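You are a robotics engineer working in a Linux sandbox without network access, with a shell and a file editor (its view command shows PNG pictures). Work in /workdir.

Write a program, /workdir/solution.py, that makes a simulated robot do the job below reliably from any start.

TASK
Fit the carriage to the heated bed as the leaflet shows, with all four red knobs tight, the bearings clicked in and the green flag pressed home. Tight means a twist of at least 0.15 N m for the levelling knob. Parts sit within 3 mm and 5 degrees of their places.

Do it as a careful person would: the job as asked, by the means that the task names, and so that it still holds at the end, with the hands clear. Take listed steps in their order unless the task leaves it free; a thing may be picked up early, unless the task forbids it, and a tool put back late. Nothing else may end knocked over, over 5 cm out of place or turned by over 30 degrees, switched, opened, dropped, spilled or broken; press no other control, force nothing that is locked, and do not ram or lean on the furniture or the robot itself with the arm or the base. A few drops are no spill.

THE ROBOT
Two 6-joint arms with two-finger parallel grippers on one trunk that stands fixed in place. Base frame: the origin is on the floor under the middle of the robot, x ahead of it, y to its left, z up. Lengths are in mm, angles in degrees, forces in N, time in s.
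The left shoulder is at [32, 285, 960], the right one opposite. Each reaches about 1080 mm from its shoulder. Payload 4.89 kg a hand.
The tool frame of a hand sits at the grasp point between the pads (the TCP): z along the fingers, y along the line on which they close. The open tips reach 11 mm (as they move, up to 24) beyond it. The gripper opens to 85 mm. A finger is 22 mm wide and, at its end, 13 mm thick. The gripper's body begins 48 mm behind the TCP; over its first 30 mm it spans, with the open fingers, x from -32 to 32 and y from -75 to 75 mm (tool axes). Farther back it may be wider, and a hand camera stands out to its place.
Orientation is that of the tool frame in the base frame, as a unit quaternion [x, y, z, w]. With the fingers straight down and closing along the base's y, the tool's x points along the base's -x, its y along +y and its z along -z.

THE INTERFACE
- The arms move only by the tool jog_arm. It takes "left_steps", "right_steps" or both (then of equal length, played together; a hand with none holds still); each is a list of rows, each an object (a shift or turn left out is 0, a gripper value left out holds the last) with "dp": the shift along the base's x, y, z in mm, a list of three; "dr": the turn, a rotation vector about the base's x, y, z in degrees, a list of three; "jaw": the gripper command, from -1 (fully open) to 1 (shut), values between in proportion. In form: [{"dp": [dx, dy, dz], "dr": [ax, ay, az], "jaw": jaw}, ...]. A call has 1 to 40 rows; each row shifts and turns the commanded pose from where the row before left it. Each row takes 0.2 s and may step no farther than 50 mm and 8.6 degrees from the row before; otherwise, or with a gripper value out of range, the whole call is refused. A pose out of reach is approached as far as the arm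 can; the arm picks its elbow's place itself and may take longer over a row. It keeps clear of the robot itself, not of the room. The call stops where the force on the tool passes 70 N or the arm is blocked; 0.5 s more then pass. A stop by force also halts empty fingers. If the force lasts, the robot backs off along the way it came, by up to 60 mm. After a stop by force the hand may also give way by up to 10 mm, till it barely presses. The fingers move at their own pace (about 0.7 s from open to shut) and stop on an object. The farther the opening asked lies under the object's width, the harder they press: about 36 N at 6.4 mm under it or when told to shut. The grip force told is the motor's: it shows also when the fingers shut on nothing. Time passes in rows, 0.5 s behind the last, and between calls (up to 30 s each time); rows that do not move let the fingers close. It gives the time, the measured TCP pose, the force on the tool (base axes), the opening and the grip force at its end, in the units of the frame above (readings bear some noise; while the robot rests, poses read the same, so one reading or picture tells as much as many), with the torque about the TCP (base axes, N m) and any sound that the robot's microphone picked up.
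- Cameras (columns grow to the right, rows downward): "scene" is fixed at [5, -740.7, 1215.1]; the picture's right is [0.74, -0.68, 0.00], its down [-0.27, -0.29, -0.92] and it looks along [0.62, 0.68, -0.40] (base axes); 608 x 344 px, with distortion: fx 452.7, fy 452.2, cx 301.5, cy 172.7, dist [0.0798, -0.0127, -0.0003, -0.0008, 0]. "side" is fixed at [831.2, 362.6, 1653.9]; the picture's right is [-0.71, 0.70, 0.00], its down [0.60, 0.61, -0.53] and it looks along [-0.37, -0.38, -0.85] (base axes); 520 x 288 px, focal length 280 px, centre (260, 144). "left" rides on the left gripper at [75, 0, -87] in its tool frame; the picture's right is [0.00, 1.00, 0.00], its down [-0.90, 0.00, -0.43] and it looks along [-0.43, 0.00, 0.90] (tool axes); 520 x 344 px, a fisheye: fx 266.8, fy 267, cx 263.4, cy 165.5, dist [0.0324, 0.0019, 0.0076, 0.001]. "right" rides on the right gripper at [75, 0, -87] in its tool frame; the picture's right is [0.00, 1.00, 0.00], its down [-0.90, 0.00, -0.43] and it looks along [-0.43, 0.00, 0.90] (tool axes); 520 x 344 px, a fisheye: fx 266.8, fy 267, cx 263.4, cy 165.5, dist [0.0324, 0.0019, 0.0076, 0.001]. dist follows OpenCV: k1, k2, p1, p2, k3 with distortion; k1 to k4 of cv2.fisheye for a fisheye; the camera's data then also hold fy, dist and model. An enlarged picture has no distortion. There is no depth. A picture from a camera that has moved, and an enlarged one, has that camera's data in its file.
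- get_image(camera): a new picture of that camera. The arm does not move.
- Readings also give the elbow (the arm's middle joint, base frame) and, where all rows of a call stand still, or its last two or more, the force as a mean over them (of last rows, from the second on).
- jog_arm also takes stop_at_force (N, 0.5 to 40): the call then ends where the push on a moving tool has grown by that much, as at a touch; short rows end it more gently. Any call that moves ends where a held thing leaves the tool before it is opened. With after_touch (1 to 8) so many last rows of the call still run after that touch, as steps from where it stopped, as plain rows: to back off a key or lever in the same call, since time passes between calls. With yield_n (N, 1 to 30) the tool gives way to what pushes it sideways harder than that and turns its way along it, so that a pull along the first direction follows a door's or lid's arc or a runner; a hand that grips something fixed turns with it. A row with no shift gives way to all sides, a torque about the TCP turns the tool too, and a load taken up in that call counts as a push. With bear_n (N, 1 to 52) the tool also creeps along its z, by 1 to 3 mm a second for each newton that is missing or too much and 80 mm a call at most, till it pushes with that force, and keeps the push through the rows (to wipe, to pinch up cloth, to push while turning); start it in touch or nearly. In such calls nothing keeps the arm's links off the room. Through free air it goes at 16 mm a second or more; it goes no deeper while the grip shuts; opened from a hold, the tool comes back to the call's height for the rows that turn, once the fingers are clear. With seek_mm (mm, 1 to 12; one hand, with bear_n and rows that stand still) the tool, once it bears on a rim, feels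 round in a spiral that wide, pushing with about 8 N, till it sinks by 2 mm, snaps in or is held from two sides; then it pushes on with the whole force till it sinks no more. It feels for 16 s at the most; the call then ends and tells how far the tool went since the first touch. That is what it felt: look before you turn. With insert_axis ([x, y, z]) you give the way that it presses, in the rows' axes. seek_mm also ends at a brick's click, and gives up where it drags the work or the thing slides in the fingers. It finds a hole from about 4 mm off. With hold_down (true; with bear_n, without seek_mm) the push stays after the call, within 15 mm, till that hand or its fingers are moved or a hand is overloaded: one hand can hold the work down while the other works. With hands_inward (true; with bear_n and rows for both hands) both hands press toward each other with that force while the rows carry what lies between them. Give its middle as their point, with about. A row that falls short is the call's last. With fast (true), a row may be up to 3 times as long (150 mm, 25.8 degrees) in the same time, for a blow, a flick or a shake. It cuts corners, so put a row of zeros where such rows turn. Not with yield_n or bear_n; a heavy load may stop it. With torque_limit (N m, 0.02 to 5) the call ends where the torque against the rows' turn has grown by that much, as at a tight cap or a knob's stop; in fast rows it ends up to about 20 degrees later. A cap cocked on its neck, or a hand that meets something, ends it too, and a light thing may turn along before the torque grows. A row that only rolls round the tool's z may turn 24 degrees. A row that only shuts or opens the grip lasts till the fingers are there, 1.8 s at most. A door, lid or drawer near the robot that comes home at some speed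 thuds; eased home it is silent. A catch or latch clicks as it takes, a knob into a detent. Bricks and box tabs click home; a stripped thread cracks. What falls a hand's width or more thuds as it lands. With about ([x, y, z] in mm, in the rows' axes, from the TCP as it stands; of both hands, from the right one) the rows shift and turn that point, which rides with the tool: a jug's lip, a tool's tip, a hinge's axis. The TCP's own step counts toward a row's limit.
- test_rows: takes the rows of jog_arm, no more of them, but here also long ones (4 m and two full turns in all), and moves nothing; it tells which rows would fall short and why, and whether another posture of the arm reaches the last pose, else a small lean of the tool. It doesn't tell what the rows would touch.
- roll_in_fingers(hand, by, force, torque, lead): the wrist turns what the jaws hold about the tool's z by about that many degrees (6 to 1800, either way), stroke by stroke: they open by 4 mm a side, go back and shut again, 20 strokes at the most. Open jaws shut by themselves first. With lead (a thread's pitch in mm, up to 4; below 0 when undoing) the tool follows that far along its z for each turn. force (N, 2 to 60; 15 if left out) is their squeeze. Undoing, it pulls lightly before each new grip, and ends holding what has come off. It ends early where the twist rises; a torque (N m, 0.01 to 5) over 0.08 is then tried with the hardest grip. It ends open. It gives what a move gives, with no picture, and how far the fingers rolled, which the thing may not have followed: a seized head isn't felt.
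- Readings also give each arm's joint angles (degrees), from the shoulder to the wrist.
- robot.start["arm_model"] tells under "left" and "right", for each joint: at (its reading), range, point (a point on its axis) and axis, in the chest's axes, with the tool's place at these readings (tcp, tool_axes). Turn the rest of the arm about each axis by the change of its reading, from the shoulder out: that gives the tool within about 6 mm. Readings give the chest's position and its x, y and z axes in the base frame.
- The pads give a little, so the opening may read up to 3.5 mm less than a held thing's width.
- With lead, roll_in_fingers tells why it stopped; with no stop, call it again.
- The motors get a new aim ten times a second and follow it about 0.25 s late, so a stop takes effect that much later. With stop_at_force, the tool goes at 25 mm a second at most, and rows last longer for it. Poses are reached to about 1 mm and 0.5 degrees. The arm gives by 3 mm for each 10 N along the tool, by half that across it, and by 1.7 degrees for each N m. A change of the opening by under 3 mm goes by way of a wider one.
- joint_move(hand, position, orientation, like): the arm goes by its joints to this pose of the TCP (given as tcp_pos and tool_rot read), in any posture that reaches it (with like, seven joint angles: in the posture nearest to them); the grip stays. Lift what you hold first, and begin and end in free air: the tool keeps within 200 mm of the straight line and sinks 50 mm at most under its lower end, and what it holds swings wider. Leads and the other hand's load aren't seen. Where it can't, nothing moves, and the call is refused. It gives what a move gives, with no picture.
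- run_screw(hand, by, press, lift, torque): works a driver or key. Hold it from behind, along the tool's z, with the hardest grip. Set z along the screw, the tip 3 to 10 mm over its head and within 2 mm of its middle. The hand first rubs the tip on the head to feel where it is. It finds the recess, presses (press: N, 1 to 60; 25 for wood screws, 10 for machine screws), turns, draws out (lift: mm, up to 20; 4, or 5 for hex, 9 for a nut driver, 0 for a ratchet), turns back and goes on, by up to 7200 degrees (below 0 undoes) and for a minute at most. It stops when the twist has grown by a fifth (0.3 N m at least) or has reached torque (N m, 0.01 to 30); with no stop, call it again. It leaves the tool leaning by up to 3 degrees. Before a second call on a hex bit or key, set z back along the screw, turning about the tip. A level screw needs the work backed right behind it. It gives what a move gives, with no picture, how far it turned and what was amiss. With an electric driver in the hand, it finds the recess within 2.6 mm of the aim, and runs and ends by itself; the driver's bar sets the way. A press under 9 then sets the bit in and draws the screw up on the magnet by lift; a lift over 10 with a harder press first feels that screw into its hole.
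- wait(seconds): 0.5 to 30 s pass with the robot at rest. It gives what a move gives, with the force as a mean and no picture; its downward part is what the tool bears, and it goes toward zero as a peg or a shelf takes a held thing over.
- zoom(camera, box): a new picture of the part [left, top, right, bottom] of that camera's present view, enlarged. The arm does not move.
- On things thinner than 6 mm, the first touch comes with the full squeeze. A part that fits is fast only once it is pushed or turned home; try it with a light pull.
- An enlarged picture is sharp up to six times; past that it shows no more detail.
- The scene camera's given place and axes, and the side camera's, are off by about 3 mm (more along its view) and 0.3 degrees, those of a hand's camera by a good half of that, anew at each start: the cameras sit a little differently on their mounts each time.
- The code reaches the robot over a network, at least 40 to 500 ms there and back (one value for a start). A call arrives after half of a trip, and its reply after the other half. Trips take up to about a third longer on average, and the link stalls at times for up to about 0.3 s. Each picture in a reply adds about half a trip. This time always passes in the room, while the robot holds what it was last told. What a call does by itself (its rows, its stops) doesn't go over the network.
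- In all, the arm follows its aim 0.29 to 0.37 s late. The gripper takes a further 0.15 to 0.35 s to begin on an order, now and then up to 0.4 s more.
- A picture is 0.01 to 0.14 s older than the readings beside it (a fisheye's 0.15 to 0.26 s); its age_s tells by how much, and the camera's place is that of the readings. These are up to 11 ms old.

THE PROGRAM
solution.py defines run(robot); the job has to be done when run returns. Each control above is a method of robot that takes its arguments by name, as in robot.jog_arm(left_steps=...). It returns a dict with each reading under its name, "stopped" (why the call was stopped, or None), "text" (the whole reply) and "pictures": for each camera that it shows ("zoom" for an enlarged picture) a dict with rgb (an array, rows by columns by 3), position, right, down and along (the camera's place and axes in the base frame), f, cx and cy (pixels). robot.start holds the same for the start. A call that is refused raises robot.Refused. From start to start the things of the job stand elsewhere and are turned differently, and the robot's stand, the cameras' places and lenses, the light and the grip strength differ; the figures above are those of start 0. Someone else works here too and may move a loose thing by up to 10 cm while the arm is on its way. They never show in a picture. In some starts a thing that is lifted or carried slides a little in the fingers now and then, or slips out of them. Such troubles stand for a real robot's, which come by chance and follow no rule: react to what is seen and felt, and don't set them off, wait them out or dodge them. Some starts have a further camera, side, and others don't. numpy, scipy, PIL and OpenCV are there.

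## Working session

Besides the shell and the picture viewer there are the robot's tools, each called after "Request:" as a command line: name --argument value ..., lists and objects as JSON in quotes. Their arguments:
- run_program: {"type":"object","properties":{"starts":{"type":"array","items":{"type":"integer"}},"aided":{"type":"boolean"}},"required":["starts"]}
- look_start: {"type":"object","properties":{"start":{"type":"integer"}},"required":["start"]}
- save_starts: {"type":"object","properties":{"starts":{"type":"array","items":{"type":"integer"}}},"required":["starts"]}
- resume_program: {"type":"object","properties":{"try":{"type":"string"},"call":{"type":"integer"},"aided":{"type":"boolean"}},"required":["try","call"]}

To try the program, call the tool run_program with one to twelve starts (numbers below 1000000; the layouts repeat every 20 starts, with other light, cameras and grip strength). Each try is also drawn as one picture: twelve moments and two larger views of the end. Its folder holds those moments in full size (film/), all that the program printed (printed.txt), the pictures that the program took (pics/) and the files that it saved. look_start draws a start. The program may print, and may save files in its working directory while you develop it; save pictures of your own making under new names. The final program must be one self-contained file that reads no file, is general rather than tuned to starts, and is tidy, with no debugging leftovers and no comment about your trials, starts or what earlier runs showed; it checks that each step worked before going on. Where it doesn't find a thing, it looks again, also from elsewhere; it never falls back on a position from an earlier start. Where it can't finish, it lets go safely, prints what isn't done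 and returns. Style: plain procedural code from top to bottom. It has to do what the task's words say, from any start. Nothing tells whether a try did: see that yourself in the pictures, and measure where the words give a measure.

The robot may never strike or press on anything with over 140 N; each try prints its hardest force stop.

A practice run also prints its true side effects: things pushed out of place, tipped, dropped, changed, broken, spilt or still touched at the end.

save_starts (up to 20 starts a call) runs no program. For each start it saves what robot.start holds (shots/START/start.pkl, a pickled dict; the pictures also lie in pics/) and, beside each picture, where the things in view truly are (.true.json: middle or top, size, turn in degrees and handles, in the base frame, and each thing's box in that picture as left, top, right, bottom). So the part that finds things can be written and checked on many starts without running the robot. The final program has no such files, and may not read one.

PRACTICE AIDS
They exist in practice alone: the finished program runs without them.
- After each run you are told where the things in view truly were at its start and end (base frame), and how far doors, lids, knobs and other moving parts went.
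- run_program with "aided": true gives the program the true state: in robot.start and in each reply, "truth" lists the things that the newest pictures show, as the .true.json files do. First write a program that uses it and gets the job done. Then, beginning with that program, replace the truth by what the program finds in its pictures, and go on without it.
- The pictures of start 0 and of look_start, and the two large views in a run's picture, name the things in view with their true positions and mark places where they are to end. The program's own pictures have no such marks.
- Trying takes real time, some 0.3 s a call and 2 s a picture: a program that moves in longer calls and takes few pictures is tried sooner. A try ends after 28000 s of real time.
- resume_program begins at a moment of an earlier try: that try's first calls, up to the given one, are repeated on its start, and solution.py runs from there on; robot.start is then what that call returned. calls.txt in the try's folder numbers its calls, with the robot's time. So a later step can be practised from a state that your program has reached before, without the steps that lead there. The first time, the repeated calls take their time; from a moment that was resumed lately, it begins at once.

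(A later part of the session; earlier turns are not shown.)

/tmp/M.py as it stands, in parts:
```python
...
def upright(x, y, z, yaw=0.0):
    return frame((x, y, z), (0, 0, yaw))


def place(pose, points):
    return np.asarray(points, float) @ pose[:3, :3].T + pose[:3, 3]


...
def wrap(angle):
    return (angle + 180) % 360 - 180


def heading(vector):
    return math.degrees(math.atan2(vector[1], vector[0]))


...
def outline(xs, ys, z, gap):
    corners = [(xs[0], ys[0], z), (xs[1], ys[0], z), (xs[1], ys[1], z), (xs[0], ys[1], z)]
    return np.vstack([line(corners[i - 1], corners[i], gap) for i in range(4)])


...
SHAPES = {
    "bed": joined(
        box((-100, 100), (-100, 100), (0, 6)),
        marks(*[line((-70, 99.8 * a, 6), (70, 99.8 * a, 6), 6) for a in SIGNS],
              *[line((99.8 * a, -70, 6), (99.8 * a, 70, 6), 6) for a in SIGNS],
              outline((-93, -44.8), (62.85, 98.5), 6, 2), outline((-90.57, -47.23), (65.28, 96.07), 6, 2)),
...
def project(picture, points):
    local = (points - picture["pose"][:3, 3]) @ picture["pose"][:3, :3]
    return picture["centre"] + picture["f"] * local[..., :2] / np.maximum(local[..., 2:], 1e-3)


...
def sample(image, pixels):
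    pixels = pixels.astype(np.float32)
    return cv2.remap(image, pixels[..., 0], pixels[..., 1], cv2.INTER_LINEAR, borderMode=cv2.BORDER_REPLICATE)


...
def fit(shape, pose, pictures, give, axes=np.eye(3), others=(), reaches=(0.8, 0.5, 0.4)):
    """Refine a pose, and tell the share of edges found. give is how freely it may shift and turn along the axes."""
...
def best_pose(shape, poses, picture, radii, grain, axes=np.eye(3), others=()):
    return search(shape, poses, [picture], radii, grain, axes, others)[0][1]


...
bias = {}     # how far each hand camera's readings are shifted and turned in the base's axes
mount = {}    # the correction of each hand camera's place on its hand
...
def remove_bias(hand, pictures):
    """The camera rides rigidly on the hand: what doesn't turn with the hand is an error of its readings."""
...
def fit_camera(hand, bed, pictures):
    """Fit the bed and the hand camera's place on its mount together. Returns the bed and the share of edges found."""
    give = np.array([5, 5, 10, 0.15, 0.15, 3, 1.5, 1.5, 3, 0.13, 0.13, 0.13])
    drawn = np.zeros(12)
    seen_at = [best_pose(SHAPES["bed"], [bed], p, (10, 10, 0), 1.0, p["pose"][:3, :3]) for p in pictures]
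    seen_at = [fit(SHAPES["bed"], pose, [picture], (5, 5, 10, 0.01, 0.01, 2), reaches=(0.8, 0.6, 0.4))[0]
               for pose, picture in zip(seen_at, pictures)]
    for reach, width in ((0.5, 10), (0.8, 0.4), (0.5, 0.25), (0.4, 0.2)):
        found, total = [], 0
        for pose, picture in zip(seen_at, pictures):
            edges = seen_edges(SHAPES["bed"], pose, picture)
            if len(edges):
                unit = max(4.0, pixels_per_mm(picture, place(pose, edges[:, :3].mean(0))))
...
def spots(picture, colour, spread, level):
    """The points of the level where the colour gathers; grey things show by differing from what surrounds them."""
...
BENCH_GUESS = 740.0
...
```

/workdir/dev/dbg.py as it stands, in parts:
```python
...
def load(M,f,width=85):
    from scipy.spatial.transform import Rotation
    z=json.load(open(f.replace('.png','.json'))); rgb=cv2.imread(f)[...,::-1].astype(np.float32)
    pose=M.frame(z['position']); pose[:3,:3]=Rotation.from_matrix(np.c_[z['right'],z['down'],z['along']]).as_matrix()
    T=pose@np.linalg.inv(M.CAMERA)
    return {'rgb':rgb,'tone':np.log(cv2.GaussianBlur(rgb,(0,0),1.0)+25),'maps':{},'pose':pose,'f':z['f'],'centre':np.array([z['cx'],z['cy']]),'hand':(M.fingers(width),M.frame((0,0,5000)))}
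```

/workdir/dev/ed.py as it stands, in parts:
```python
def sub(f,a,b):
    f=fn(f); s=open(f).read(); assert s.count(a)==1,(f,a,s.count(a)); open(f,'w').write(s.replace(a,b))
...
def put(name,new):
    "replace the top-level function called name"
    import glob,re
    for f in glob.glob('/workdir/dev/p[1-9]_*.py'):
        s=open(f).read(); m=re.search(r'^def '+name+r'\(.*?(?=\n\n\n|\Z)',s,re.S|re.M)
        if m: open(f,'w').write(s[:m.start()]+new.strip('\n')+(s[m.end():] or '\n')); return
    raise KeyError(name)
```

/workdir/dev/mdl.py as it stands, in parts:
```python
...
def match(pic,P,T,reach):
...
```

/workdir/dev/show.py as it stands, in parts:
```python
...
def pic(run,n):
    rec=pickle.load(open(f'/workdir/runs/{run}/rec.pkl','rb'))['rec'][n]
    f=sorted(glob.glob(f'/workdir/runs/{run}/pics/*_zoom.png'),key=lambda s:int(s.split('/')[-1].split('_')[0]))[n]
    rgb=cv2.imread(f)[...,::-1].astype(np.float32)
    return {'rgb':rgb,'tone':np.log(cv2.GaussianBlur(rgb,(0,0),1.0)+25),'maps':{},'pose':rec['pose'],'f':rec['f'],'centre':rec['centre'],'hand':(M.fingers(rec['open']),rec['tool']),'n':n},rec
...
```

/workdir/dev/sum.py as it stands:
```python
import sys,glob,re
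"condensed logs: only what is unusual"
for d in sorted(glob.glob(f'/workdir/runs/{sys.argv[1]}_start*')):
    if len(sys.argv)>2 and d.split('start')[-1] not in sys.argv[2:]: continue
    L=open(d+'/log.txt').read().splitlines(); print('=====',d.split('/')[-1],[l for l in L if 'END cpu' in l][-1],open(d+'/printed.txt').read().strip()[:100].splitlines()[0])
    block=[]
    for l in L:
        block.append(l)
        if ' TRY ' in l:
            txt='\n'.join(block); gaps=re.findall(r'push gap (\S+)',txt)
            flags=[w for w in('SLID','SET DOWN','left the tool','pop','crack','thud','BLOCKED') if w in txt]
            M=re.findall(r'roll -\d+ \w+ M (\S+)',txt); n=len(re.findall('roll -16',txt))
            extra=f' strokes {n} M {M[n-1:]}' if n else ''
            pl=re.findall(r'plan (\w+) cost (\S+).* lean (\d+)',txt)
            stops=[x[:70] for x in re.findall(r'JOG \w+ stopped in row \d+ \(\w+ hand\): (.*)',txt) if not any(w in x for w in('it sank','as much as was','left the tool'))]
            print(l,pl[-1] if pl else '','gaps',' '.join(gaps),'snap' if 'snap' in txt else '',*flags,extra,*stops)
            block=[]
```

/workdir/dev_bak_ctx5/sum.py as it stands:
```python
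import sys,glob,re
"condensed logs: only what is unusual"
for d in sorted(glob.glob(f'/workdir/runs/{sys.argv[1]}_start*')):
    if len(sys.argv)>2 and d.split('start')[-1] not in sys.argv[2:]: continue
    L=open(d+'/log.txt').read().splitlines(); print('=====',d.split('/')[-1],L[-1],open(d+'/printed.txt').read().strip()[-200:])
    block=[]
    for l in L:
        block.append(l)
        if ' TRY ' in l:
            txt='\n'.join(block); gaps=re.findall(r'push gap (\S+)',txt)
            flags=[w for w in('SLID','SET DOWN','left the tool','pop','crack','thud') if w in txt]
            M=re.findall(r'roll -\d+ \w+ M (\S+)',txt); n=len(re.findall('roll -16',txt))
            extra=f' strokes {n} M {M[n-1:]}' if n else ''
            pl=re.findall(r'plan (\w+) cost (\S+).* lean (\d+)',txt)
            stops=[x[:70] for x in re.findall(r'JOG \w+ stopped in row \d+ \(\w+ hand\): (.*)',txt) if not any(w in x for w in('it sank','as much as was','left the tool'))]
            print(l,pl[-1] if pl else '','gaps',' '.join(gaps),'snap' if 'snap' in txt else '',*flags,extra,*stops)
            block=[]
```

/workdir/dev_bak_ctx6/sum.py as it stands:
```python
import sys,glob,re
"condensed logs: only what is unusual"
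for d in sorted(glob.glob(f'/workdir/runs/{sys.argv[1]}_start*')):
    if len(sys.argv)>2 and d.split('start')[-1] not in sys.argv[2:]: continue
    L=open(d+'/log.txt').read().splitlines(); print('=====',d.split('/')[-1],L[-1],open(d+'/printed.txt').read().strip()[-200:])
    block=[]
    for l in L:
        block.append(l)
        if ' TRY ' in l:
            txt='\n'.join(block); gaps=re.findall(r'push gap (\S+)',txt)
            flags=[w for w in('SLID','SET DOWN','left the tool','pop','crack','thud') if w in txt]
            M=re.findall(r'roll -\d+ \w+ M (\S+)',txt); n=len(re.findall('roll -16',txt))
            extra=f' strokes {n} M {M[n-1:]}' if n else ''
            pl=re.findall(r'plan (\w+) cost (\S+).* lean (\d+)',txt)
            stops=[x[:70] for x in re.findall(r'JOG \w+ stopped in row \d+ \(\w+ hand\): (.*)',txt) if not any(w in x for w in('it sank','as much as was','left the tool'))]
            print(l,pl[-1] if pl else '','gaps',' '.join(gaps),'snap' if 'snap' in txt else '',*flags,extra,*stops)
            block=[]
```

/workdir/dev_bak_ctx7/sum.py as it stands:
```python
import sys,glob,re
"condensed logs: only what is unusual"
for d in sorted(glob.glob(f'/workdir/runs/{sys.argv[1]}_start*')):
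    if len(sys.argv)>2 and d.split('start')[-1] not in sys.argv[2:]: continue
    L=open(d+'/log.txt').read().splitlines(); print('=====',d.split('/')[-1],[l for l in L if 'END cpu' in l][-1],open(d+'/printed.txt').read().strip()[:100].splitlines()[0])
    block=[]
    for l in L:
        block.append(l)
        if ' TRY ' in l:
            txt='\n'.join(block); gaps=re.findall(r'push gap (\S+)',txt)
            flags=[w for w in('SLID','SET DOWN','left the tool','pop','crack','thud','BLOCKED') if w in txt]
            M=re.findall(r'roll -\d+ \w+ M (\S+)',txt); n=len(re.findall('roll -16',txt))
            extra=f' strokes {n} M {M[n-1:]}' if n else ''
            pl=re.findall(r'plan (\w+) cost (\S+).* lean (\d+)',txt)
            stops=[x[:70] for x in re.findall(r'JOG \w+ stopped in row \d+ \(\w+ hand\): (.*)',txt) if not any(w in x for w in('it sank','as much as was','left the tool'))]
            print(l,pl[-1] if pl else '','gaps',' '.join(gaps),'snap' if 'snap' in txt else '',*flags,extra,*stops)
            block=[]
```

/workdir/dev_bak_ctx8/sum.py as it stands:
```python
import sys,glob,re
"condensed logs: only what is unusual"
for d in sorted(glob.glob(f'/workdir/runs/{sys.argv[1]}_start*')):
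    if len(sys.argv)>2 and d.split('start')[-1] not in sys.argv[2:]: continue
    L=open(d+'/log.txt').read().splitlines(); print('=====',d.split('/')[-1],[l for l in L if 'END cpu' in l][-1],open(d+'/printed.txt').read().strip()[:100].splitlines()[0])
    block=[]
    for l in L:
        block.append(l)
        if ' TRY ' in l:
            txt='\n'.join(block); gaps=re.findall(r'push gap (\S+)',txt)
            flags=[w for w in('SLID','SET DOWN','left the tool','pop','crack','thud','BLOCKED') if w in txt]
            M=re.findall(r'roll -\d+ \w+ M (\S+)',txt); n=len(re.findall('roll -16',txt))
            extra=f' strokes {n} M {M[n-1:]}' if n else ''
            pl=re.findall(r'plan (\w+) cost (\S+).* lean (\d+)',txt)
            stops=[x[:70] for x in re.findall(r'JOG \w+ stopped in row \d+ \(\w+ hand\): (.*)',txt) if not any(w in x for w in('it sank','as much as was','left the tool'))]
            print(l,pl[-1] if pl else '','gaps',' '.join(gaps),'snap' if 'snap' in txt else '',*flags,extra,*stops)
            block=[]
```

```bash
cd /workdir; cat dev/tail.py; cat dev/show.py; cat dev/ed.py; cat dev/mk.sh; ls runs | tail -30; cp -r dev dev_bak_ctx8
```

```text
# ---- development log
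import pickle, time, traceback
_LOGF=open('log.txt','w'); _REC=[]; _N=[0]
def _ps(T): return str(np.round(T[:3,3],1).tolist()).replace(' ','')+str(np.round(turn_between(np.eye(4),T),1).tolist()).replace(' ','')
def _r(v,n=1): return str(np.round(v,n).tolist()).replace(' ','')
def _log(*a): print(f"{now.get('t',0):.0f}",*a,file=_LOGF,flush=True)
def _wrap(name,after):
    f=globals()[name]
    def g(*a,**k):
        before=(a[2]['pose'].copy() if name=='measure_base' else None); t=time.process_time()
        r=f(*a,**k); after(r,a,k,before,time.process_time()-t); return r
    globals()[name]=g
_LAST={}
def _pic(r,a,k,b,t):
    r['n']=_N[0]; _N[0]+=1; _REC.append({'n':r['n'],'pose':r['pose'],'f':r['f'],'centre':r['centre'],'tool':r['hand'][1],'open':opening(a[1]),'fits':[],'t':now['t']})
_wrap('take_picture',_pic)
def _fit(r,a,k,b,t):
    kind=[n for n,s in SHAPES.items() if s is a[0]][0]; _LAST['share']=r[1]; _LAST['pose']=r[0]; _LAST['n']=a[2][-1]['n']
    for p in a[2]: _REC[p['n']]['fits']=_REC[p['n']]['fits'][-7:]+[(kind,r[0],r[1])]
    caller=traceback.extract_stack(limit=3)[0].name
    if caller in('pick_up','seen_on_seat'): _log('   ',caller,f"#{_LAST['n']} share {r[1]:.2f} col {colour_share(a[2][0],kind,r[0]):.2f}")
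    if caller=='between_fingers' and a[3][0]==2: _LAST['steady']=r
_wrap('fit',_fit)
def _jog(r,a,k,b,t):
    h=a[1]; heard=[l for l in now['text'].splitlines() if l.startswith('heard') or 'first touch' in l]
    if r and k.get('stop_at_force')==5 and any(f.name=='pick_up' for f in traceback.extract_stack(limit=5)): _log('    BLOCKED',_r(tool(h)[:3,3]),now[h+'_contact_force'])
    if heard or (r and not any(w in str(r) for w in('as much as was asked','torque grew'))): _log('    JOG',h,str(r)[30:150] if 'as much as was asked' not in str(r) else 'touch',heard,_r(tool(h)[:3,3]),'open',opening(h),'F',now[h+'_contact_force'])
_wrap('jog',_jog)
_wrap('locate',lambda r,a,k,b,t:_log('  locate',a[0]['kind'],f"#{a[1][0]['n']} sc {a[0]['score']:.2f}",r,_ps(a[0]['pose']),f"top {top_of(a[0]['kind'],a[0]['pose']):.1f} cpu {t:.0f}"))
_wrap('plan_grasp',lambda r,a,k,b,t:_log('  plan',r and f"{r['hand']} cost {r['cost']:.1f} w {r['width']} open {r['open']} lean {norm(lean_of(r['pose'])):.0f} at {_r(r['pose'][:3,3])}",f'cpu {t:.0f}'))
_wrap('pick_up',lambda r,a,k,b,t:_log('  pick',r,'open',opening(a[2]['hand'])))
def _bf(r,a,k,b,t):
    _log('  inhand',f"#{a[0]['n']} steady {_LAST['steady'][1]:.2f}",('SLID lost' if r is None else '' if np.allclose(a[0]['hand'][1]@r,_LAST['steady'][0]) else 'SLID to '+_r(r[:3,3]-a[1]['held'][:3,3])+_r(turn_between(a[1]['held'],r)))+' d '+_r((h:=inv(a[0]['hand'][1])@_LAST['steady'][0])[:3,3]-a[1]['held'][:3,3])+_r(turn_between(a[1]['held'],h)))
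    if r is not None: _REC[a[0]['n']]['fits'].append((a[1]['kind'],a[0]['hand'][1]@r,1))
_wrap('between_fingers',_bf)
_wrap('measure_base',lambda r,a,k,b,t:_log('  base',f"#{_LAST['n']} {_LAST['share']:.2f}",_ps(inv(b)@a[2]['pose'])))
_wrap('push_down',lambda r,a,k,b,t:_log('  push gap',round(r,1),'xy',_r(tool(a[1])[:2,3]-a[2][:2,3]),'F',now.get(a[1]+'_mean force'),'clicks',clicks()))
_wrap('click_in',lambda r,a,k,b,t:_log('  click_in',r,clicks()))
_wrap('tighten',lambda r,a,k,b,t:_log('  tighten',r))
_wrap('press_home',lambda r,a,k,b,t:_log('  press_home',r))
_wrap('roll',lambda r,a,k,b,t:(a[2]==-16 or a[2]==-3) and _log('    roll',a[2],bool(r),'M',now[a[1]+'_moment'][2],'F',now.get(a[1]+'_mean force'),'open',opening(a[1])))
_wrap('seen_on_seat',lambda r,a,k,b,t:_log('  seated',a[2],None if r is None else _r(r[:3,3]-a[3][:3,3])))
_wrap('set_down',lambda r,a,k,b,t:_log('  SET DOWN'))
_wrap('take_stock',lambda r,a,k,b,t:_log('  stock',f"#{a[0]['n']} cpu {t:.0f}",[(p['kind'][:2],round(float(p['score']),2)) for kk in COUNTS for p in likely(kk)] if now['t']>125 else ''))
_wrap('try_part',lambda r,a,k,b,t:_log('TRY',a[1]['kind'],'FAILED' if r is None else 'ok'))
_wrap('calibrate',lambda r,a,k,b,t:_log('calibrate',a[1],r is not None and _ps(r),_ps(mount[a[1]]),_r(bias[a[1]],2)))
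_try=try_part
def try_part(robot,*a):
    if now['t']>3200: raise RuntimeError('time cap')
    return _try(robot,*a)
_run=run
def run(robot):
    try: _run(robot)
    finally:
        _log('END cpu',round(time.process_time()),'clicks',clicks()); pickle.dump({'rec':_REC,'things':things},open('rec.pkl','wb'))
import sys,glob,pickle,cv2,numpy as np
sys.path[:0]=['/tmp','/workdir/dev']
import M,dbg
def pic(run,n):
    rec=pickle.load(open(f'/workdir/runs/{run}/rec.pkl','rb'))['rec'][n]
    f=sorted(glob.glob(f'/workdir/runs/{run}/pics/*_zoom.png'),key=lambda s:int(s.split('/')[-1].split('_')[0]))[n]
    rgb=cv2.imread(f)[...,::-1].astype(np.float32)
    return {'rgb':rgb,'tone':np.log(cv2.GaussianBlur(rgb,(0,0),1.0)+25),'maps':{},'pose':rec['pose'],'f':rec['f'],'centre':rec['centre'],'hand':(M.fingers(rec['open']),rec['tool']),'n':n},rec
if __name__=='__main__':
    out,cols,size=sys.argv[1],int(sys.argv[2]),int(sys.argv[3]); ims=[]
    for a in sys.argv[4:]:
        if '_start' in a: run=a; continue
        raw=a.endswith('r'); n=int(a.rstrip('r'))
        p,rec=pic(run,n)
        im=dbg.overlay(M,p,[] if raw else [(k,T) for k,T,s in rec['fits'][-1:]])
        s=size/max(im.shape[:2]); im=cv2.resize(im,None,fx=s,fy=s,interpolation=cv2.INTER_AREA)
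        c=np.zeros((size,size,3),np.uint8); c[:im.shape[0],:im.shape[1]]=im[:size,:size]
        cv2.putText(c,f'{run[-7:]} #{n}',(2,12),0,0.45,(0,255,255),1); ims.append(c)
    while len(ims)%cols: ims.append(ims[0]*0)
    cv2.imwrite(out,np.vstack([np.hstack(ims[i:i+cols]) for i in range(0,len(ims),cols)]))
def sub(f,a,b):
    f=fn(f); s=open(f).read(); assert s.count(a)==1,(f,a,s.count(a)); open(f,'w').write(s.replace(a,b))
def cut(f,a,b,new):
    f=fn(f); s=open(f).read(); i=s.index(a); j=s.index(b,i+1) if b else len(s); open(f,'w').write(s[:i]+new+s[j:])
def fn(f):
    import glob; return glob.glob(f'/workdir/dev/p{f}_*.py')[0]
def put(name,new):
    "replace the top-level function called name"
    import glob,re
    for f in glob.glob('/workdir/dev/p[1-9]_*.py'):
        s=open(f).read(); m=re.search(r'^def '+name+r'\(.*?(?=\n\n\n|\Z)',s,re.S|re.M)
        if m: open(f,'w').write(s[:m.start()]+new.strip('\n')+(s[m.end():] or '\n')); return
    raise KeyError(name)
cd /workdir; cat dev/p[1-9]_*.py > /tmp/M.py
if [ "$1" = dev ]; then cat /tmp/M.py dev/tail.py > solution.py; fi
if [ "$1" = final ]; then cp /tmp/M.py solution.py; fi
030_start156
030_start157
030_start158
030_start159
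030_start166
030_start168
031_start160
031_start161
031_start162
031_start163
031_start164
031_start165
031_start167
031_start175
031_start177
031_start179
031_start186
031_start188
032_start169
032_start170
032_start171
032_start172
032_start173
032_start174
032_start176
032_start178
032_start187
032_start197
032_start199
032_start208
```

```bash
cd /workdir; for d in runs/0{24,26,28,30,31,32}_start*; do grep -H "locate short spacer" $d/log.txt 2>/dev/null | awk '{split($1,a,"/"); printf "%s %s %s %s %s\n", a[2], $7, $8, $9, $11}'; done | sort -k2 -n | head -40; echo; grep -h "calibrate .* False" runs/0[23]*/log.txt | head; grep -l "calibrate .* False" runs/0[23]*/log.txt
```

```text
032_start187 0.22 True [478.3,-227.6,747.1][-0.0,-0.0,0.0] 754.1
032_start187 0.23 False [533.1,320.9,748.1][-35.2,84.9,35.2] 756.1
032_start187 0.23 False [587.3,256.7,748.1][-11.7,89.4,11.7] 756.1
032_start187 0.23 False [658.5,271.5,748.1][-25.0,87.5,25.0] 756.1
032_start187 0.25 False [620.9,53.4,748.1][-69.6,69.1,69.6] 756.1
032_start187 0.25 False [635.5,181.3,748.1][0.7,90.0,-0.7] 756.1
032_start187 0.26 False [283.2,-217.4,748.1][-69.4,69.2,69.4] 756.1
031_start167 0.36 True [478.2,-227.9,747.1][-0.0,-0.0,4.7] 754.1
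032_start173 0.41 True [718.0,-30.4,746.5][0.0,-0.0,1.2] 753.5
028_start147 0.42 True [478.5,-227.5,747.9][-0.0,-0.0,0.0] 754.9
032_start169 0.43 True [619.2,-23.6,746.5][-0.0,-0.0,-1.8] 753.5
030_start168 0.44 True [441.2,-108.8,746.3][-0.0,0.0,0.0] 753.3
032_start208 0.45 True [441.1,-108.9,747.4][-0.0,0.0,0.0] 754.4
030_start158 0.46 True [575.4,-124.1,747.2][-0.0,-0.0,0.0] 754.2
028_start142 0.47 True [542.3,3.4,746.6][-0.0,-0.0,-0.0] 753.6
024_start135 0.49 True [251.6,-261.5,747.2][0.0,0.0,0.0] 754.2
028_start139 0.49 True [373.8,-265.3,746.5][0.0,-0.0,0.0] 753.5
030_start166 0.51 True [622.3,-59.1,746.8][-0.0,-0.0,-0.0] 753.8
024_start129 0.52 True [619.2,-22.8,746.9][0.0,-0.0,0.0] 753.9
024_start136 0.52 True [453.0,-273.1,747.0][0.0,-0.0,0.0] 754.0
028_start148 0.52 True [441.0,-108.7,746.0][-0.0,0.0,0.0] 753.0
032_start176 0.52 True [453.5,-272.4,747.3][0.0,-0.0,0.0] 754.3
032_start197 0.53 True [386.4,-149.5,747.9][-0.0,-0.0,0.0] 754.9
024_start126 0.54 True [621.7,-59.9,746.2][-0.0,-0.0,0.0] 753.2
028_start145 0.54 True [212.8,-223.4,746.5][-0.0,0.0,0.0] 753.5
031_start188 0.54 True [441.1,-108.9,747.1][-0.0,0.0,0.0] 754.1
024_start128 0.55 True [441.3,-109.8,746.3][-0.0,0.0,0.0] 753.3
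024_start134 0.55 True [262.7,-60.4,747.0][-0.0,-0.0,0.0] 754.0
024_start131 0.56 True [561.9,-197.1,747.1][-0.0,-0.0,0.0] 754.1
030_start152 0.56 True [576.6,-242.6,747.1][0.0,-0.0,-0.0] 754.1
030_start155 0.56 True [250.6,-261.5,747.5][0.0,0.0,0.0] 754.5
031_start177 0.57 True [386.5,-149.3,747.8][0.0,-0.0,-4.6] 754.8
032_start178 0.57 True [575.1,-123.9,747.2][0.0,-0.0,0.0] 754.2
028_start144 0.58 True [426.6,-254.2,747.0][-0.0,-0.0,-0.0] 754.0
030_start159 0.58 True [373.9,-265.3,747.2][0.0,-0.0,-0.0] 754.2
031_start160 0.58 True [669.0,-126.2,746.9][0.0,-0.0,0.0] 753.9
031_start186 0.58 True [622.6,-58.9,746.5][0.0,-0.0,0.0] 753.5
032_start174 0.58 False [262.9,-59.6,746.6][-0.0,0.0,0.0] 753.6
032_start174 0.58 True [271.0,33.5,746.6][-0.0,-0.0,0.0] 753.6
032_start171 0.59 True [562.4,-197.3,747.2][-0.0,-0.0,0.0] 754.2

49 calibrate right False [-0.9,1.2,-4.6][-0.0,0.2,0.4] [-0.35,-0.43,0.63,0.01,-0.06,-0.13]
64 calibrate right False [-2.2,1.4,3.4][0.0,-0.0,0.0] [0.36,0.56,0.15,-0.05,-0.03,-0.18]
85 calibrate right False [-1.4,2.1,4.7][0.0,0.0,0.1] [0.34,0.54,0.14,-0.03,-0.03,-0.1]
runs/028_start146/log.txt
runs/032_start199/log.txt
```

```bash
cd /workdir; python3 dev/sum.py 032 172 | head -120 | cut -c1-200 | tail -60
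```

```text
===== 032_start172 1803 END cpu 71 clicks 4 All parts are fitted.
187 TRY strain relief ok ('right', '3.1', '0') gaps 5.9 0.0  
248 TRY short spacer ok ('right', '3.8', '0') gaps 29.9 -0.6  
306 TRY long spacer ok ('right', '1.8', '0') gaps -0.6  
362 TRY long spacer ok ('right', '1.7', '0') gaps -0.7  
431 TRY long spacer ok ('right', '2.3', '0') gaps 33.3 -0.6  
493 TRY carriage ok ('left', '1.3', '0') gaps 0.1  
733 TRY knob ok ('right', '1.1', '0') gaps -0.4   strokes 8 M ['-0.27', '0.21', '0.25', '0.23', '0.34']
985 TRY knob ok ('right', '0.9', '0') gaps -0.2   strokes 9 M ['0.06', '-0.02', '0.22', '-0.04', '0.22', '0.1', '0.22', '0.29', '-0.27', '0.3']
1214 TRY knob ok ('right', '1.1', '0') gaps -0.7   strokes 8 M ['-0.27', '0.29']
1465 TRY knob ok ('right', '1.0', '0') gaps -0.7   strokes 8 M ['-0.29']
1534 TRY bearing ok ('right', '4.9', '0') gaps 0.6 0.2 snap 
1606 TRY bearing ok ('left', '4.6', '0') gaps 0.5 -1.0 snap 
1636 TRY bearing FAILED ('left', '9.0', '8') gaps   
1727 TRY bearing ok ('left', '7.7', '10') gaps 0.1 -0.9 snap 
1795 TRY flag ok ('left', '2.4', '0') gaps 0.2 -1.1 snap 
```

```bash
cd /workdir; head -8 runs/028_start146/log.txt | cut -c1-200; echo; awk '$1>=1606 && $1<=1730' runs/032_start172/log.txt | cut -c1-220; sed -n 1,12p runs/028_start146/calls.txt | cut -c1-200
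```

```text
49 calibrate right False [-0.9,1.2,-4.6][-0.0,0.2,0.4] [-0.35,-0.43,0.63,0.01,-0.06,-0.13]
77 calibrate right [646.9,159.0,739.1][0.1,-0.0,-135.0] [-0.8,0.4,-3.8][-0.1,0.2,0.3] [-0.4,-0.54,0.08,-0.0,-0.05,-0.08]
115 calibrate left [647.0,159.1,740.5][0.1,0.0,-135.0] [1.1,-0.1,3.6][-0.2,0.1,0.0] [-1.19,-0.51,-0.17,-0.04,-0.05,0.08]
131   stock #19 cpu 3 [('ca', 0.7), ('st', 0.3), ('fl', 0.15), ('sh', 0.22), ('be', 0.22)]
143   stock #20 cpu 2 [('ca', 0.7), ('st', 0.3), ('fl', 0.15), ('sh', 0.22), ('be', 0.33)]
157   stock #21 cpu 3 [('ca', 0.7), ('kn', 0.2), ('st', 0.3), ('lo', 0.66), ('fl', 0.15), ('sh', 0.47), ('be', 0.54), ('be', 0.33), ('be', 0.22)]
165   stock #22 cpu 2 [('ca', 0.7), ('kn', 0.47), ('kn', 0.15), ('st', 0.3), ('lo', 0.66), ('fl', 0.15), ('sh', 0.47), ('be', 0.54), ('be', 0.33), ('be', 0.22)]
171   stock #23 cpu 3 [('ca', 0.7), ('kn', 0.79), ('kn', 0.6), ('kn', 0.54), ('kn', 0.2), ('st', 0.6), ('lo', 0.73), ('lo', 0.66), ('lo', 0.15), ('fl', 0.15), ('sh', 0.47), ('be', 0.54), ('be', 0.33),

1606   press_home True
1606   click_in True 2
1606 TRY bearing ok
1617   locate bearing #92 sc 0.31 True [719.6,7.8,747.2][-41.7,82.8,41.7] top 754.7 cpu 1
1617   plan left cost 9.0 w 15 open 26 lean 8 at [722.0,6.0,768.5] cpu 6
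1634     pick_up #93 share 0.00 col 1.00
1636   pick False open 25.7
1636 TRY bearing FAILED
1642   stock #94 cpu 2 [('fl', 0.52), ('be', 0.46)]
1656   locate bearing #96 sc 0.46 True [734.5,58.9,747.2][-41.7,82.8,41.7] top 754.7 cpu 1
1656   plan left cost 7.7 w 15 open 26 lean 10 at [732.3,56.0,768.0] cpu 7
1674     pick_up #97 share 0.90 col 1.00
1678     pick_up #98 share 0.97 col 1.00
1686   pick True open 14.7
1693   inhand #99 steady 0.86  d [-0.3,0.3,0.0][0.0,0.4,0.5]
1693   base #100 0.73 [0.3,-0.2,0.0][-0.0,0.0,0.0]
1708     JOG left touch ['heard: snap'] [460.0,-27.0,797.8] open 14.7 F [0.5, -0.9, 0.7]
1708   push gap 0.1 xy [0.3,-0.3] F [0.03, 0.03, 0.07] clicks 3
1725   push gap -0.9 xy [0.7,2.9] F [0.15, -0.07, -0.07] clicks 3
1727   press_home True
1727   click_in True 3
1727 TRY bearing ok
1 4.4 s jog_arm
2 7.9 s jog_arm
3 8.4 s zoom
4 15.0 s jog_arm
5 15.5 s zoom
6 22.7 s jog_arm
7 29.0 s jog_arm
8 29.5 s zoom
9 32.9 s jog_arm
10 33.4 s zoom
11 40.3 s jog_arm
12 40.8 s zoom
```

```bash
cd /workdir; sh dev/mk.sh; cat > /tmp/c1.py <<'E'
import sys; sys.path[:0]=['/tmp','/workdir/dev']
import M,show,numpy as np,pickle
np.set_printoptions(precision=2,suppress=True,linewidth=200)
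run='028_start146'
for n in range(0,15):
    p,rec=show.pic(run,n)
    print(n,round(rec['t']),p['rgb'].shape,[(k,T[:3,3].round(1).tolist(),round(float(s),2)) for k,T,s in rec['fits'][-1:]])
E
python3 /tmp/c1.py; python3 dev/show.py /tmp/a.png 4 380 028_start146 0 2 3 4 5 6 7 8
```

```text
0 8 (520, 520, 3) [('bed', [641.6, 155.1, 744.2], 0.8)]
1 15 (520, 520, 3) [('leaflet', [825.9, -63.8, 744.2], 0.83)]
2 29 (520, 520, 3) [('bed', [646.8, 159.6, 737.2], 0.86)]
3 33 (520, 520, 3) [('bed', [649.6, 154.1, 746.3], 0.73)]
4 40 (520, 520, 3) [('bed', [644.0, 159.1, 744.5], 0.7)]
5 46 (520, 520, 3) [('bed', [644.8, 156.6, 745.3], 0.65)]
6 49 (520, 520, 3) [('bed', [643.2, 155.7, 744.8], 0.67)]
7 57 (520, 520, 3) [('bed', [646.4, 158.9, 741.9], 0.86)]
8 60 (520, 520, 3) [('bed', [647.0, 159.2, 740.5], 1.0)]
9 68 (520, 520, 3) [('bed', [647.0, 158.9, 740.3], 1.0)]
10 73 (520, 520, 3) [('bed', [647.5, 158.8, 740.2], 1.0)]
11 77 (520, 520, 3) [('bed', [641.9, 154.9, 745.9], 0.57)]
12 90 (520, 520, 3) [('bed', [644.7, 157.9, 744.0], 0.97)]
13 95 (520, 520, 3) [('bed', [647.7, 156.1, 743.2], 0.98)]
14 98 (520, 520, 3) [('bed', [647.5, 156.8, 743.6], 1.0)]
```

View /tmp/a.png

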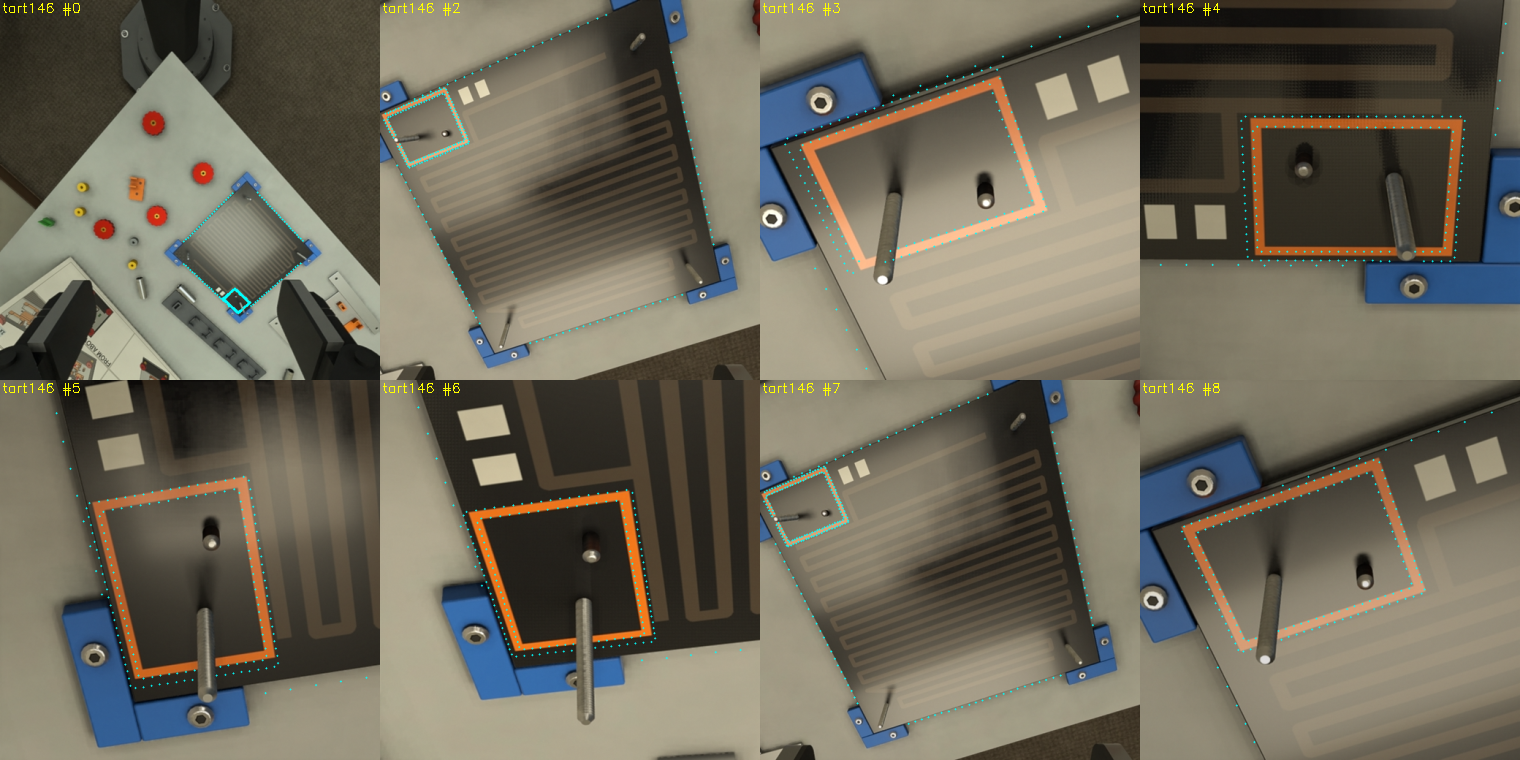

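```bash
cd /workdir; cp /tmp/M.py /tmp/M0.py; cat > /tmp/e1.py <<'E'
from ed import *
put('bed_in','''
def outline_warmth(picture, bed):
    """How much warmer the picture's colour is along the bed's orange outline than just inside it."""
    warmth = picture["tone"][..., 0] - picture["tone"][..., 2]
    lines = [outline((-91.8 + gap, -46 - gap), (64 + gap, 97.3 - gap), 6, 2)[None, :, :3] for gap in (0, 5)]
    along, inside = (np.median(sample(warmth, project(picture, place(bed, points)))) for points in lines)
    return along - inside


def bed_in(picture):
    """The bed's pose, from two opposite blue corner blocks and the orange outline; None if it isn't there."""
    shape, eye, poses, turns = SHAPES["bed"], picture["pose"][:3, 3], [], (0, 90, 180, 270)
    for a, b in itertools.combinations(spots(picture, "blue", 10, BENCH_GUESS), 2):
        ratio = 287 / norm(a - b)
        if 0.85 < ratio < 1.15:
            middle = eye + ratio * ((a + b) / 2 - eye) - (0, 0, 6)
            poses += [upright(*middle, heading(b - a) + turn + 45 + off) for turn in turns for off in (-1.5, 0, 1.5)]
    if not poses:
        return None
    rough = best_pose(shape, poses, picture, (9, 9, 18), 1.5, picture["pose"][:3, :3])
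    fits = [fit(shape, rough @ upright(0, 0, 0, turn), [picture], (5, 5, 10, 0.01, 0.01, 3), reaches=(1.0, 0.6, 0.4))
            for turn in turns]
    pose, share = max(fits, key=lambda match: outline_warmth(picture, match[0]))
    return pose if share > 0.6 and outline_warmth(picture, pose) > 0.05 else None
''')
sub(3,'''[best_pose(SHAPES["bed"], [bed], p, (10, 10, 0), 1.0, p["pose"][:3, :3]) for p in pictures]''',
      '''[best_pose(SHAPES["bed"], [bed], p, (12, 12, 18), 1.0, p["pose"][:3, :3]) for p in pictures]''')
E
PYTHONPATH=dev python3 /tmp/e1.py; sh dev/mk.sh
cat > /tmp/c2.py <<'E'
import sys,glob,time; sys.path[:0]=['/tmp','/workdir/dev']
import M,M0,show,numpy as np,pickle
from numpy.linalg import inv,norm
from multiprocessing import Pool
np.set_printoptions(precision=2,suppress=True,linewidth=200)
def job(d):
    run=d.split('/')[-2]
    log=open(d.replace('rec.pkl','log.txt')).read().splitlines()
    cal=[l for l in log if ' calibrate right' in l]
    if not cal: return run+' nocal'
    t1=float(cal[0].split()[0])
    recs=pickle.load(open(d,'rb'))
    truth=[t['pose'] for t in recs['things'] if t['kind']=='bench'][0]
    p0,_=show.pic(run,0); t=time.process_time(); b=M.bed_in(p0); dt=time.process_time()-t
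    out=run+(' NONE' if b is None else ' off %s yaw %.1f warm %.2f cpu %.1f'%((b-truth)[:3,3].round(0),M.wrap(M.heading(b[:3,0])-M.heading(truth[:3,0])),M.outline_warmth(p0,b),dt))
    if b is None: return out
    ns=[r['n'] for r in recs['rec'] if r['t']<=t1+0.6 and r['fits'] and r['fits'][-1][0]=='bed' and r['n']>0 and r['pose'][2,3]<1120]
    for mod in (M0,M):
        pics=[show.pic(run,n)[0] for n in ns]
        mod.mount['right']=np.eye(4); mod.bias['right']=np.zeros(6)
        t=time.process_time(); mod.remove_bias('right',pics); bed,share=mod.fit_camera('right',b,pics)
        out+=' | %d %.2f %s %.0fs'%(len(ns),share,(bed-truth)[:3,3].round(1),time.process_time()-t)
    return out
ds=[d for d in sorted(glob.glob('/workdir/runs/0[23][0-9]_start*/rec.pkl')) if d.split('/')[-2][:3] in('024','028','030','031','032')]
with Pool(4) as P:
    for o in P.imap(job,ds): print(o,flush=True)
E
nproc; python3 /tmp/c2.py
```

```text
2
024_start125 off [ 2.  2. -2.] yaw -0.0 warm 0.23 cpu 0.7 | 6 0.95 [ 0.9 -0.2 -0.2] 1s | 6 0.95 [ 0.9 -0.2 -0.2] 1s
024_start126 off [-3. -4.  5.] yaw 0.0 warm 0.08 cpu 0.7 | 5 0.93 [0.9 0.7 0.7] 1s | 5 0.93 [0.9 0.8 0.7] 1s
024_start128 off [-1. -2.  1.] yaw 0.4 warm 0.30 cpu 0.8 | 6 1.00 [-0.   1.  -0.1] 1s | 6 1.00 [-0.   1.  -0.1] 1s
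024_start129 off [-0.  2. -1.] yaw -0.5 warm 0.22 cpu 0.8 | 6 0.98 [ 0.5 -0.2  0.4] 1s | 6 0.98 [ 0.5 -0.2  0.4] 1s
024_start130 off [-1. -0.  3.] yaw 0.1 warm 0.41 cpu 0.8 | 6 1.00 [-0.6 -0.1  0.2] 1s | 6 1.00 [-0.6 -0.1  0.2] 1s
024_start131 off [ 1.  2. -1.] yaw -0.2 warm 0.32 cpu 0.6 | 6 1.00 [ 0.7  0.1 -0.6] 1s | 6 1.00 [ 0.7  0.1 -0.6] 1s
024_start132 off [1. 2. 2.] yaw -0.2 warm 0.25 cpu 0.7 | 6 0.99 [0.3 0.1 0.3] 1s | 6 0.99 [0.3 0.1 0.3] 1s
024_start133 off [-0.  2.  6.] yaw 0.2 warm 0.33 cpu 0.6 | 6 1.00 [-0.3  0.6 -0.8] 1s | 6 1.00 [-0.3  0.6 -0.8] 1s
024_start134 off [-0.  1. -3.] yaw 0.2 warm 0.20 cpu 0.5 | 6 0.94 [0.2 0.5 1.1] 1s | 6 0.94 [0.2 0.5 1.1] 1s
024_start135 off [ 2. -1. -1.] yaw -0.1 warm 0.28 cpu 0.4 | 6 0.98 [-0.9  0.2 -0. ] 1s | 6 0.98 [-0.9  0.2 -0. ] 1s
024_start136 off [-5.  1.  5.] yaw -0.5 warm 0.23 cpu 0.6 | 6 0.96 [ 0.2  0.2 -0.2] 1s | 6 0.96 [ 0.2  0.2 -0.2] 1s
024_start137 off [ 0. -0. -1.] yaw 0.2 warm 0.22 cpu 0.6 | 6 0.94 [0.7 0.4 0.2] 1s | 6 0.94 [0.7 0.4 0.2] 1s
028_start138 off [-2.  2.  2.] yaw -0.1 warm 0.28 cpu 0.5 | 6 0.98 [0. 0. 0.] 1s | 6 0.98 [-0. -0.  0.] 1s
028_start139 off [-0. -1.  3.] yaw -0.4 warm 0.21 cpu 0.7 | 6 0.99 [0. 0. 0.] 1s | 6 0.99 [ 0. -0.  0.] 1s
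028_start140 off [-2.  2. -2.] yaw 0.2 warm 0.31 cpu 0.5 | 6 1.00 [-0.  0. -0.] 1s | 6 1.00 [-0.  0.  0.] 1s
028_start141 off [-1. -1. -3.] yaw -0.1 warm 0.16 cpu 0.5 | 6 0.97 [0. 0. 0.] 1s | 6 0.97 [-0. -0. -0.] 1s
028_start142 off [-1. -1.  3.] yaw 0.1 warm 0.24 cpu 0.5 | 6 1.00 [0. 0. 0.] 1s | 6 1.00 [ 0. -0.  0.] 1s
028_start143 off [ 1. -1.  0.] yaw -0.3 warm 0.19 cpu 0.7 | 6 1.00 [0. 0. 0.] 1s | 6 1.00 [-0.  0. -0.] 1s
028_start144 off [-0. -1. -1.] yaw 0.1 warm 0.28 cpu 0.8 | 6 0.98 [0. 0. 0.] 1s | 6 0.98 [-0.  0.  0.] 1s
028_start145 off [ 2. -1.  3.] yaw 0.0 warm 0.24 cpu 0.7 | 6 0.98 [0. 0. 0.] 1s | 6 0.99 [-0. -0.  0.] 1s
028_start146 off [-5. -4.  5.] yaw 0.4 warm 0.28 cpu 0.6 | 5 0.77 [-0.1 -0.2  1. ] 0s | 5 0.95 [-0.1 -0.1  0.7] 1s
028_start147 off [ 1. -1.  0.] yaw -0.1 warm 0.26 cpu 0.6 | 6 1.00 [-0.  0. -0.] 1s | 6 1.00 [-0.  0.  0.] 1s
028_start148 off [-3.  2.  7.] yaw 0.5 warm 0.27 cpu 0.5 | 6 1.00 [0. 0. 0.] 1s | 6 1.00 [-0. -0. -0.] 1s
028_start154 off [1. 0. 1.] yaw 0.2 warm 0.21 cpu 0.6 | 6 0.99 [0. 0. 0.] 1s | 6 0.98 [ 0.  0. -0.] 1s
030_start149 off [-1.  3. -0.] yaw -0.3 warm 0.26 cpu 0.5 | 6 0.99 [0. 0. 0.] 1s | 6 0.99 [ 0. -0.  0.] 1s
030_start150 off [1. 0. 2.] yaw -0.2 warm 0.29 cpu 0.6 | 6 0.99 [0. 0. 0.] 1s | 6 0.99 [ 0. -0. -0.] 1s
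030_start151 off [-4.  2.  3.] yaw 0.1 warm 0.33 cpu 0.6 | 6 1.00 [0. 0. 0.] 1s | 6 1.00 [ 0. -0. -0.] 1s
030_start152 off [1. 2. 0.] yaw 0.0 warm 0.31 cpu 0.6 | 6 0.92 [-0. -0. -0.] 1s | 6 0.92 [ 0. -0. -0.] 1s
030_start153 off [-0.  2. -2.] yaw -0.5 warm 0.18 cpu 0.5 | 6 0.99 [-0.  0. -0.] 0s | 6 0.99 [-0. -0.  0.] 1s
030_start155 off [-1. -0. -2.] yaw 0.1 warm 0.23 cpu 0.5 | 6 0.99 [0. 0. 0.] 0s | 6 0.99 [ 0. -0.  0.] 1s
030_start156 off [ 1. -1. -0.] yaw -0.3 warm 0.19 cpu 0.4 | 6 1.00 [0. 0. 0.] 0s | 6 1.00 [ 0. -0.  0.] 1s
030_start157 off [ 2. -1. -1.] yaw 0.3 warm 0.31 cpu 0.5 | 6 1.00 [ 0. -0. -0.] 1s | 6 1.00 [-0.  0.  0.] 1s
030_start158 off [-2. -4. -1.] yaw -0.2 warm 0.20 cpu 0.5 | 6 1.00 [ 0. -0.  0.] 1s | 6 1.00 [ 0. -0. -0.] 1s
030_start159 off [-2. -0. -1.] yaw -0.3 warm 0.21 cpu 0.6 | 6 1.00 [-0. -0. -0.] 1s | 6 1.00 [ 0.  0. -0.] 1s
030_start166 off [-2. -3.  1.] yaw 0.4 warm 0.26 cpu 0.5 | 5 0.99 [0. 0. 0.] 0s | 5 1.00 [ 0.  0. -0.] 1s
030_start168 NONE
031_start160 off [-2. -2. -0.] yaw -0.1 warm 0.35 cpu 0.8 | 6 1.00 [ 0. -0.  0.] 1s | 6 1.00 [ 0. -0.  0.] 1s
031_start161 NONE
031_start162 off [-1. -3.  3.] yaw -0.2 warm 0.28 cpu 0.7 | 6 1.00 [0. 0. 0.] 1s | 6 1.00 [-0. -0.  0.] 1s
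031_start163 off [-3.  1. -2.] yaw -0.1 warm 0.22 cpu 0.9 | 6 0.99 [0. 0. 0.] 1s | 6 0.99 [ 0.  0. -0.] 1s
031_start164 off [-2.  2. -1.] yaw -0.1 warm 0.26 cpu 0.7 | 6 0.99 [0. 0. 0.] 1s | 6 0.99 [ 0. -0.  0.] 1s
031_start165 off [-1.  0. -3.] yaw -0.1 warm 0.26 cpu 0.5 | 6 1.00 [0. 0. 0.] 1s | 6 1.00 [ 0. -0. -0.] 1s
031_start167 off [ 0. -1.  1.] yaw 0.0 warm 0.26 cpu 0.5 | 6 0.99 [0. 0. 0.] 1s | 6 0.99 [0. 0. 0.] 1s
031_start175 NONE
031_start177 off [ 0. -1.  2.] yaw -0.1 warm 0.24 cpu 0.5 | 6 0.99 [0. 0. 0.] 1s | 6 0.99 [-0.  0.  0.] 1s
031_start179 off [-2.  1. -3.] yaw -0.3 warm 0.14 cpu 0.6 | 6 0.93 [-0.  0.  0.] 1s | 6 0.93 [ 0. -0.  0.] 1s
031_start186 off [-2.  2. -0.] yaw -0.1 warm 0.17 cpu 0.5 | 5 0.98 [0. 0. 0.] 1s | 5 0.98 [-0. -0. -0.] 1s
031_start188 off [-4. -2.  8.] yaw 0.0 warm 0.16 cpu 0.7 | 6 0.98 [0. 0. 0.] 1s | 6 0.98 [ 0. -0.  0.] 1s
032_start169 off [-1. -1. -1.] yaw -0.4 warm 0.28 cpu 0.7 | 6 1.00 [0. 0. 0.] 1s | 6 1.00 [-0. -0.  0.] 1s
032_start170 off [ 1. -1.  2.] yaw -0.0 warm 0.31 cpu 0.7 | 6 1.00 [0. 0. 0.] 1s | 6 1.00 [ 0. -0.  0.] 1s
032_start171 off [-1.  1.  0.] yaw 0.2 warm 0.38 cpu 0.7 | 6 1.00 [ 0. -0. -0.] 1s | 6 1.00 [-0.  0. -0.] 1s
032_start172 off [-0. -2.  4.] yaw 0.0 warm 0.28 cpu 0.6 | 6 0.94 [0. 0. 0.] 1s | 6 0.94 [ 0. -0. -0.] 1s
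032_start173 off [ 2. -1.  1.] yaw -0.1 warm 0.28 cpu 0.6 | 6 0.96 [0. 0. 0.] 1s | 6 0.96 [-0.  0. -0.] 1s
032_start174 off [-0.  0. -1.] yaw -0.3 warm 0.25 cpu 0.6 | 6 0.95 [-0. -0.  0.] 1s | 6 0.95 [-0. -0.  0.] 1s
032_start176 NONE
032_start178 off [-3. -2. -0.] yaw -0.4 warm 0.23 cpu 0.6 | 6 0.97 [0. 0. 0.] 1s | 6 0.97 [ 0. -0.  0.] 1s
032_start187 off [ 1. -0. -0.] yaw -0.6 warm 0.21 cpu 0.7 | 6 0.95 [0. 0. 0.] 1s | 6 0.96 [0. 0. 0.] 1s
032_start197 off [ 0. -1. -2.] yaw -0.1 warm 0.25 cpu 0.5 | 6 0.94 [0. 0. 0.] 1s | 6 0.94 [-0.  0. -0.] 1s
032_start199 off [0. 0. 0.] yaw -179.9 warm 0.19 cpu 0.7 | 5 0.97 [-0.8 -3.  -1.9] 1s | 5 0.98 [-0.8 -3.  -1.9] 1s
032_start208 off [-0.  0.  6.] yaw 0.8 warm 0.19 cpu 0.6 | 6 0.98 [ 0. -0.  0.] 1s | 6 0.98 [ 0.  0. -0.] 1s
```

```bash
cd /workdir; cat > /tmp/c3.py <<'E'
import sys,glob,time; sys.path[:0]=['/tmp','/workdir/dev']
import M,M0,show,numpy as np,pickle
from numpy.linalg import inv,norm
np.set_printoptions(precision=2,suppress=True,linewidth=200)
for run in ('030_start168','031_start161','031_start175','032_start176'):
    p,rec=show.pic(run,0)
    print(run,M0.bed_in(p) is not None,[(k,round(float(s),2)) for k,T,s in rec['fits']])
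    f=M.fit
    def g(*a,**k):
        r=f(*a,**k); print('   ',r[0][:3,3],round(M.heading(r[0][:3,0]),1),'share %.2f warm %.2f'%(r[1],M.outline_warmth(p,r[0]))); return r
    M.fit=g; M.bed_in(p); M.fit=f
    print(M.spots(p,'blue',10,740).round())
E
python3 /tmp/c3.py; python3 dev/show.py /tmp/a.png 4 400 030_start168 0 031_start161 0 031_start175 0 032_start176 0
```

```text
030_start168 False [('bed', 0.56)]
    [577.47  88.48 743.41] -134.8 share 0.56 warm 0.15
    [578.21  90.29 740.03] -45.7 share 0.46 warm -0.00
    [576.28  86.21 750.09] 44.8 share 0.43 warm 0.00
    [577.02  85.47 752.57] 135.9 share 0.48 warm -0.00
[[433.  89. 740.]
 [578. -56. 740.]
 [578. 237. 740.]
 [723.  92. 740.]]
031_start161 True [('bed', 0.62)]
    [446.41 -25.12 750.03] -89.9 share 0.62 warm -0.14
    [446.55 -25.02 750.31] 0.2 share 0.47 warm 0.01
    [446.31 -24.82 751.19] 90.0 share 0.56 warm -0.00
    [446.47 -25.02 751.52] 179.6 share 0.48 warm -0.00
[[ 340. -132.  740.]
 [ 340.   74.  740.]
 [ 438.  400.  740.]
 [ 545. -132.  740.]
 [ 545.   74.  740.]]
031_start175 False [('bed', 0.58)]
    [398.64  23.61 739.13] -89.9 share 0.58 warm 0.22
    [400.94  24.6  743.15] -0.5 share 0.48 warm -0.01
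    [400.71  25.53 746.56] 89.3 share 0.49 warm -0.01
    [400.73  24.35 743.93] 179.2 share 0.44 warm 0.00
[[295. -78. 740.]
 [292. 126. 740.]
 [499. -79. 740.]
 [499. 125. 740.]]
032_start176 False [('bed', 0.54)]
    [397.69  22.02 744.72] -89.3 share 0.54 warm 0.09
    [399.3   22.5  747.34] 0.1 share 0.48 warm -0.01
    [399.31  22.9  748.49] 89.8 share 0.58 warm -0.00
    [399.28  22.24 748.15] 179.4 share 0.48 warm -0.00
[[290. 121. 740.]
 [293. -83. 740.]
 [496. -84. 740.]
 [499. 123. 740.]]
```

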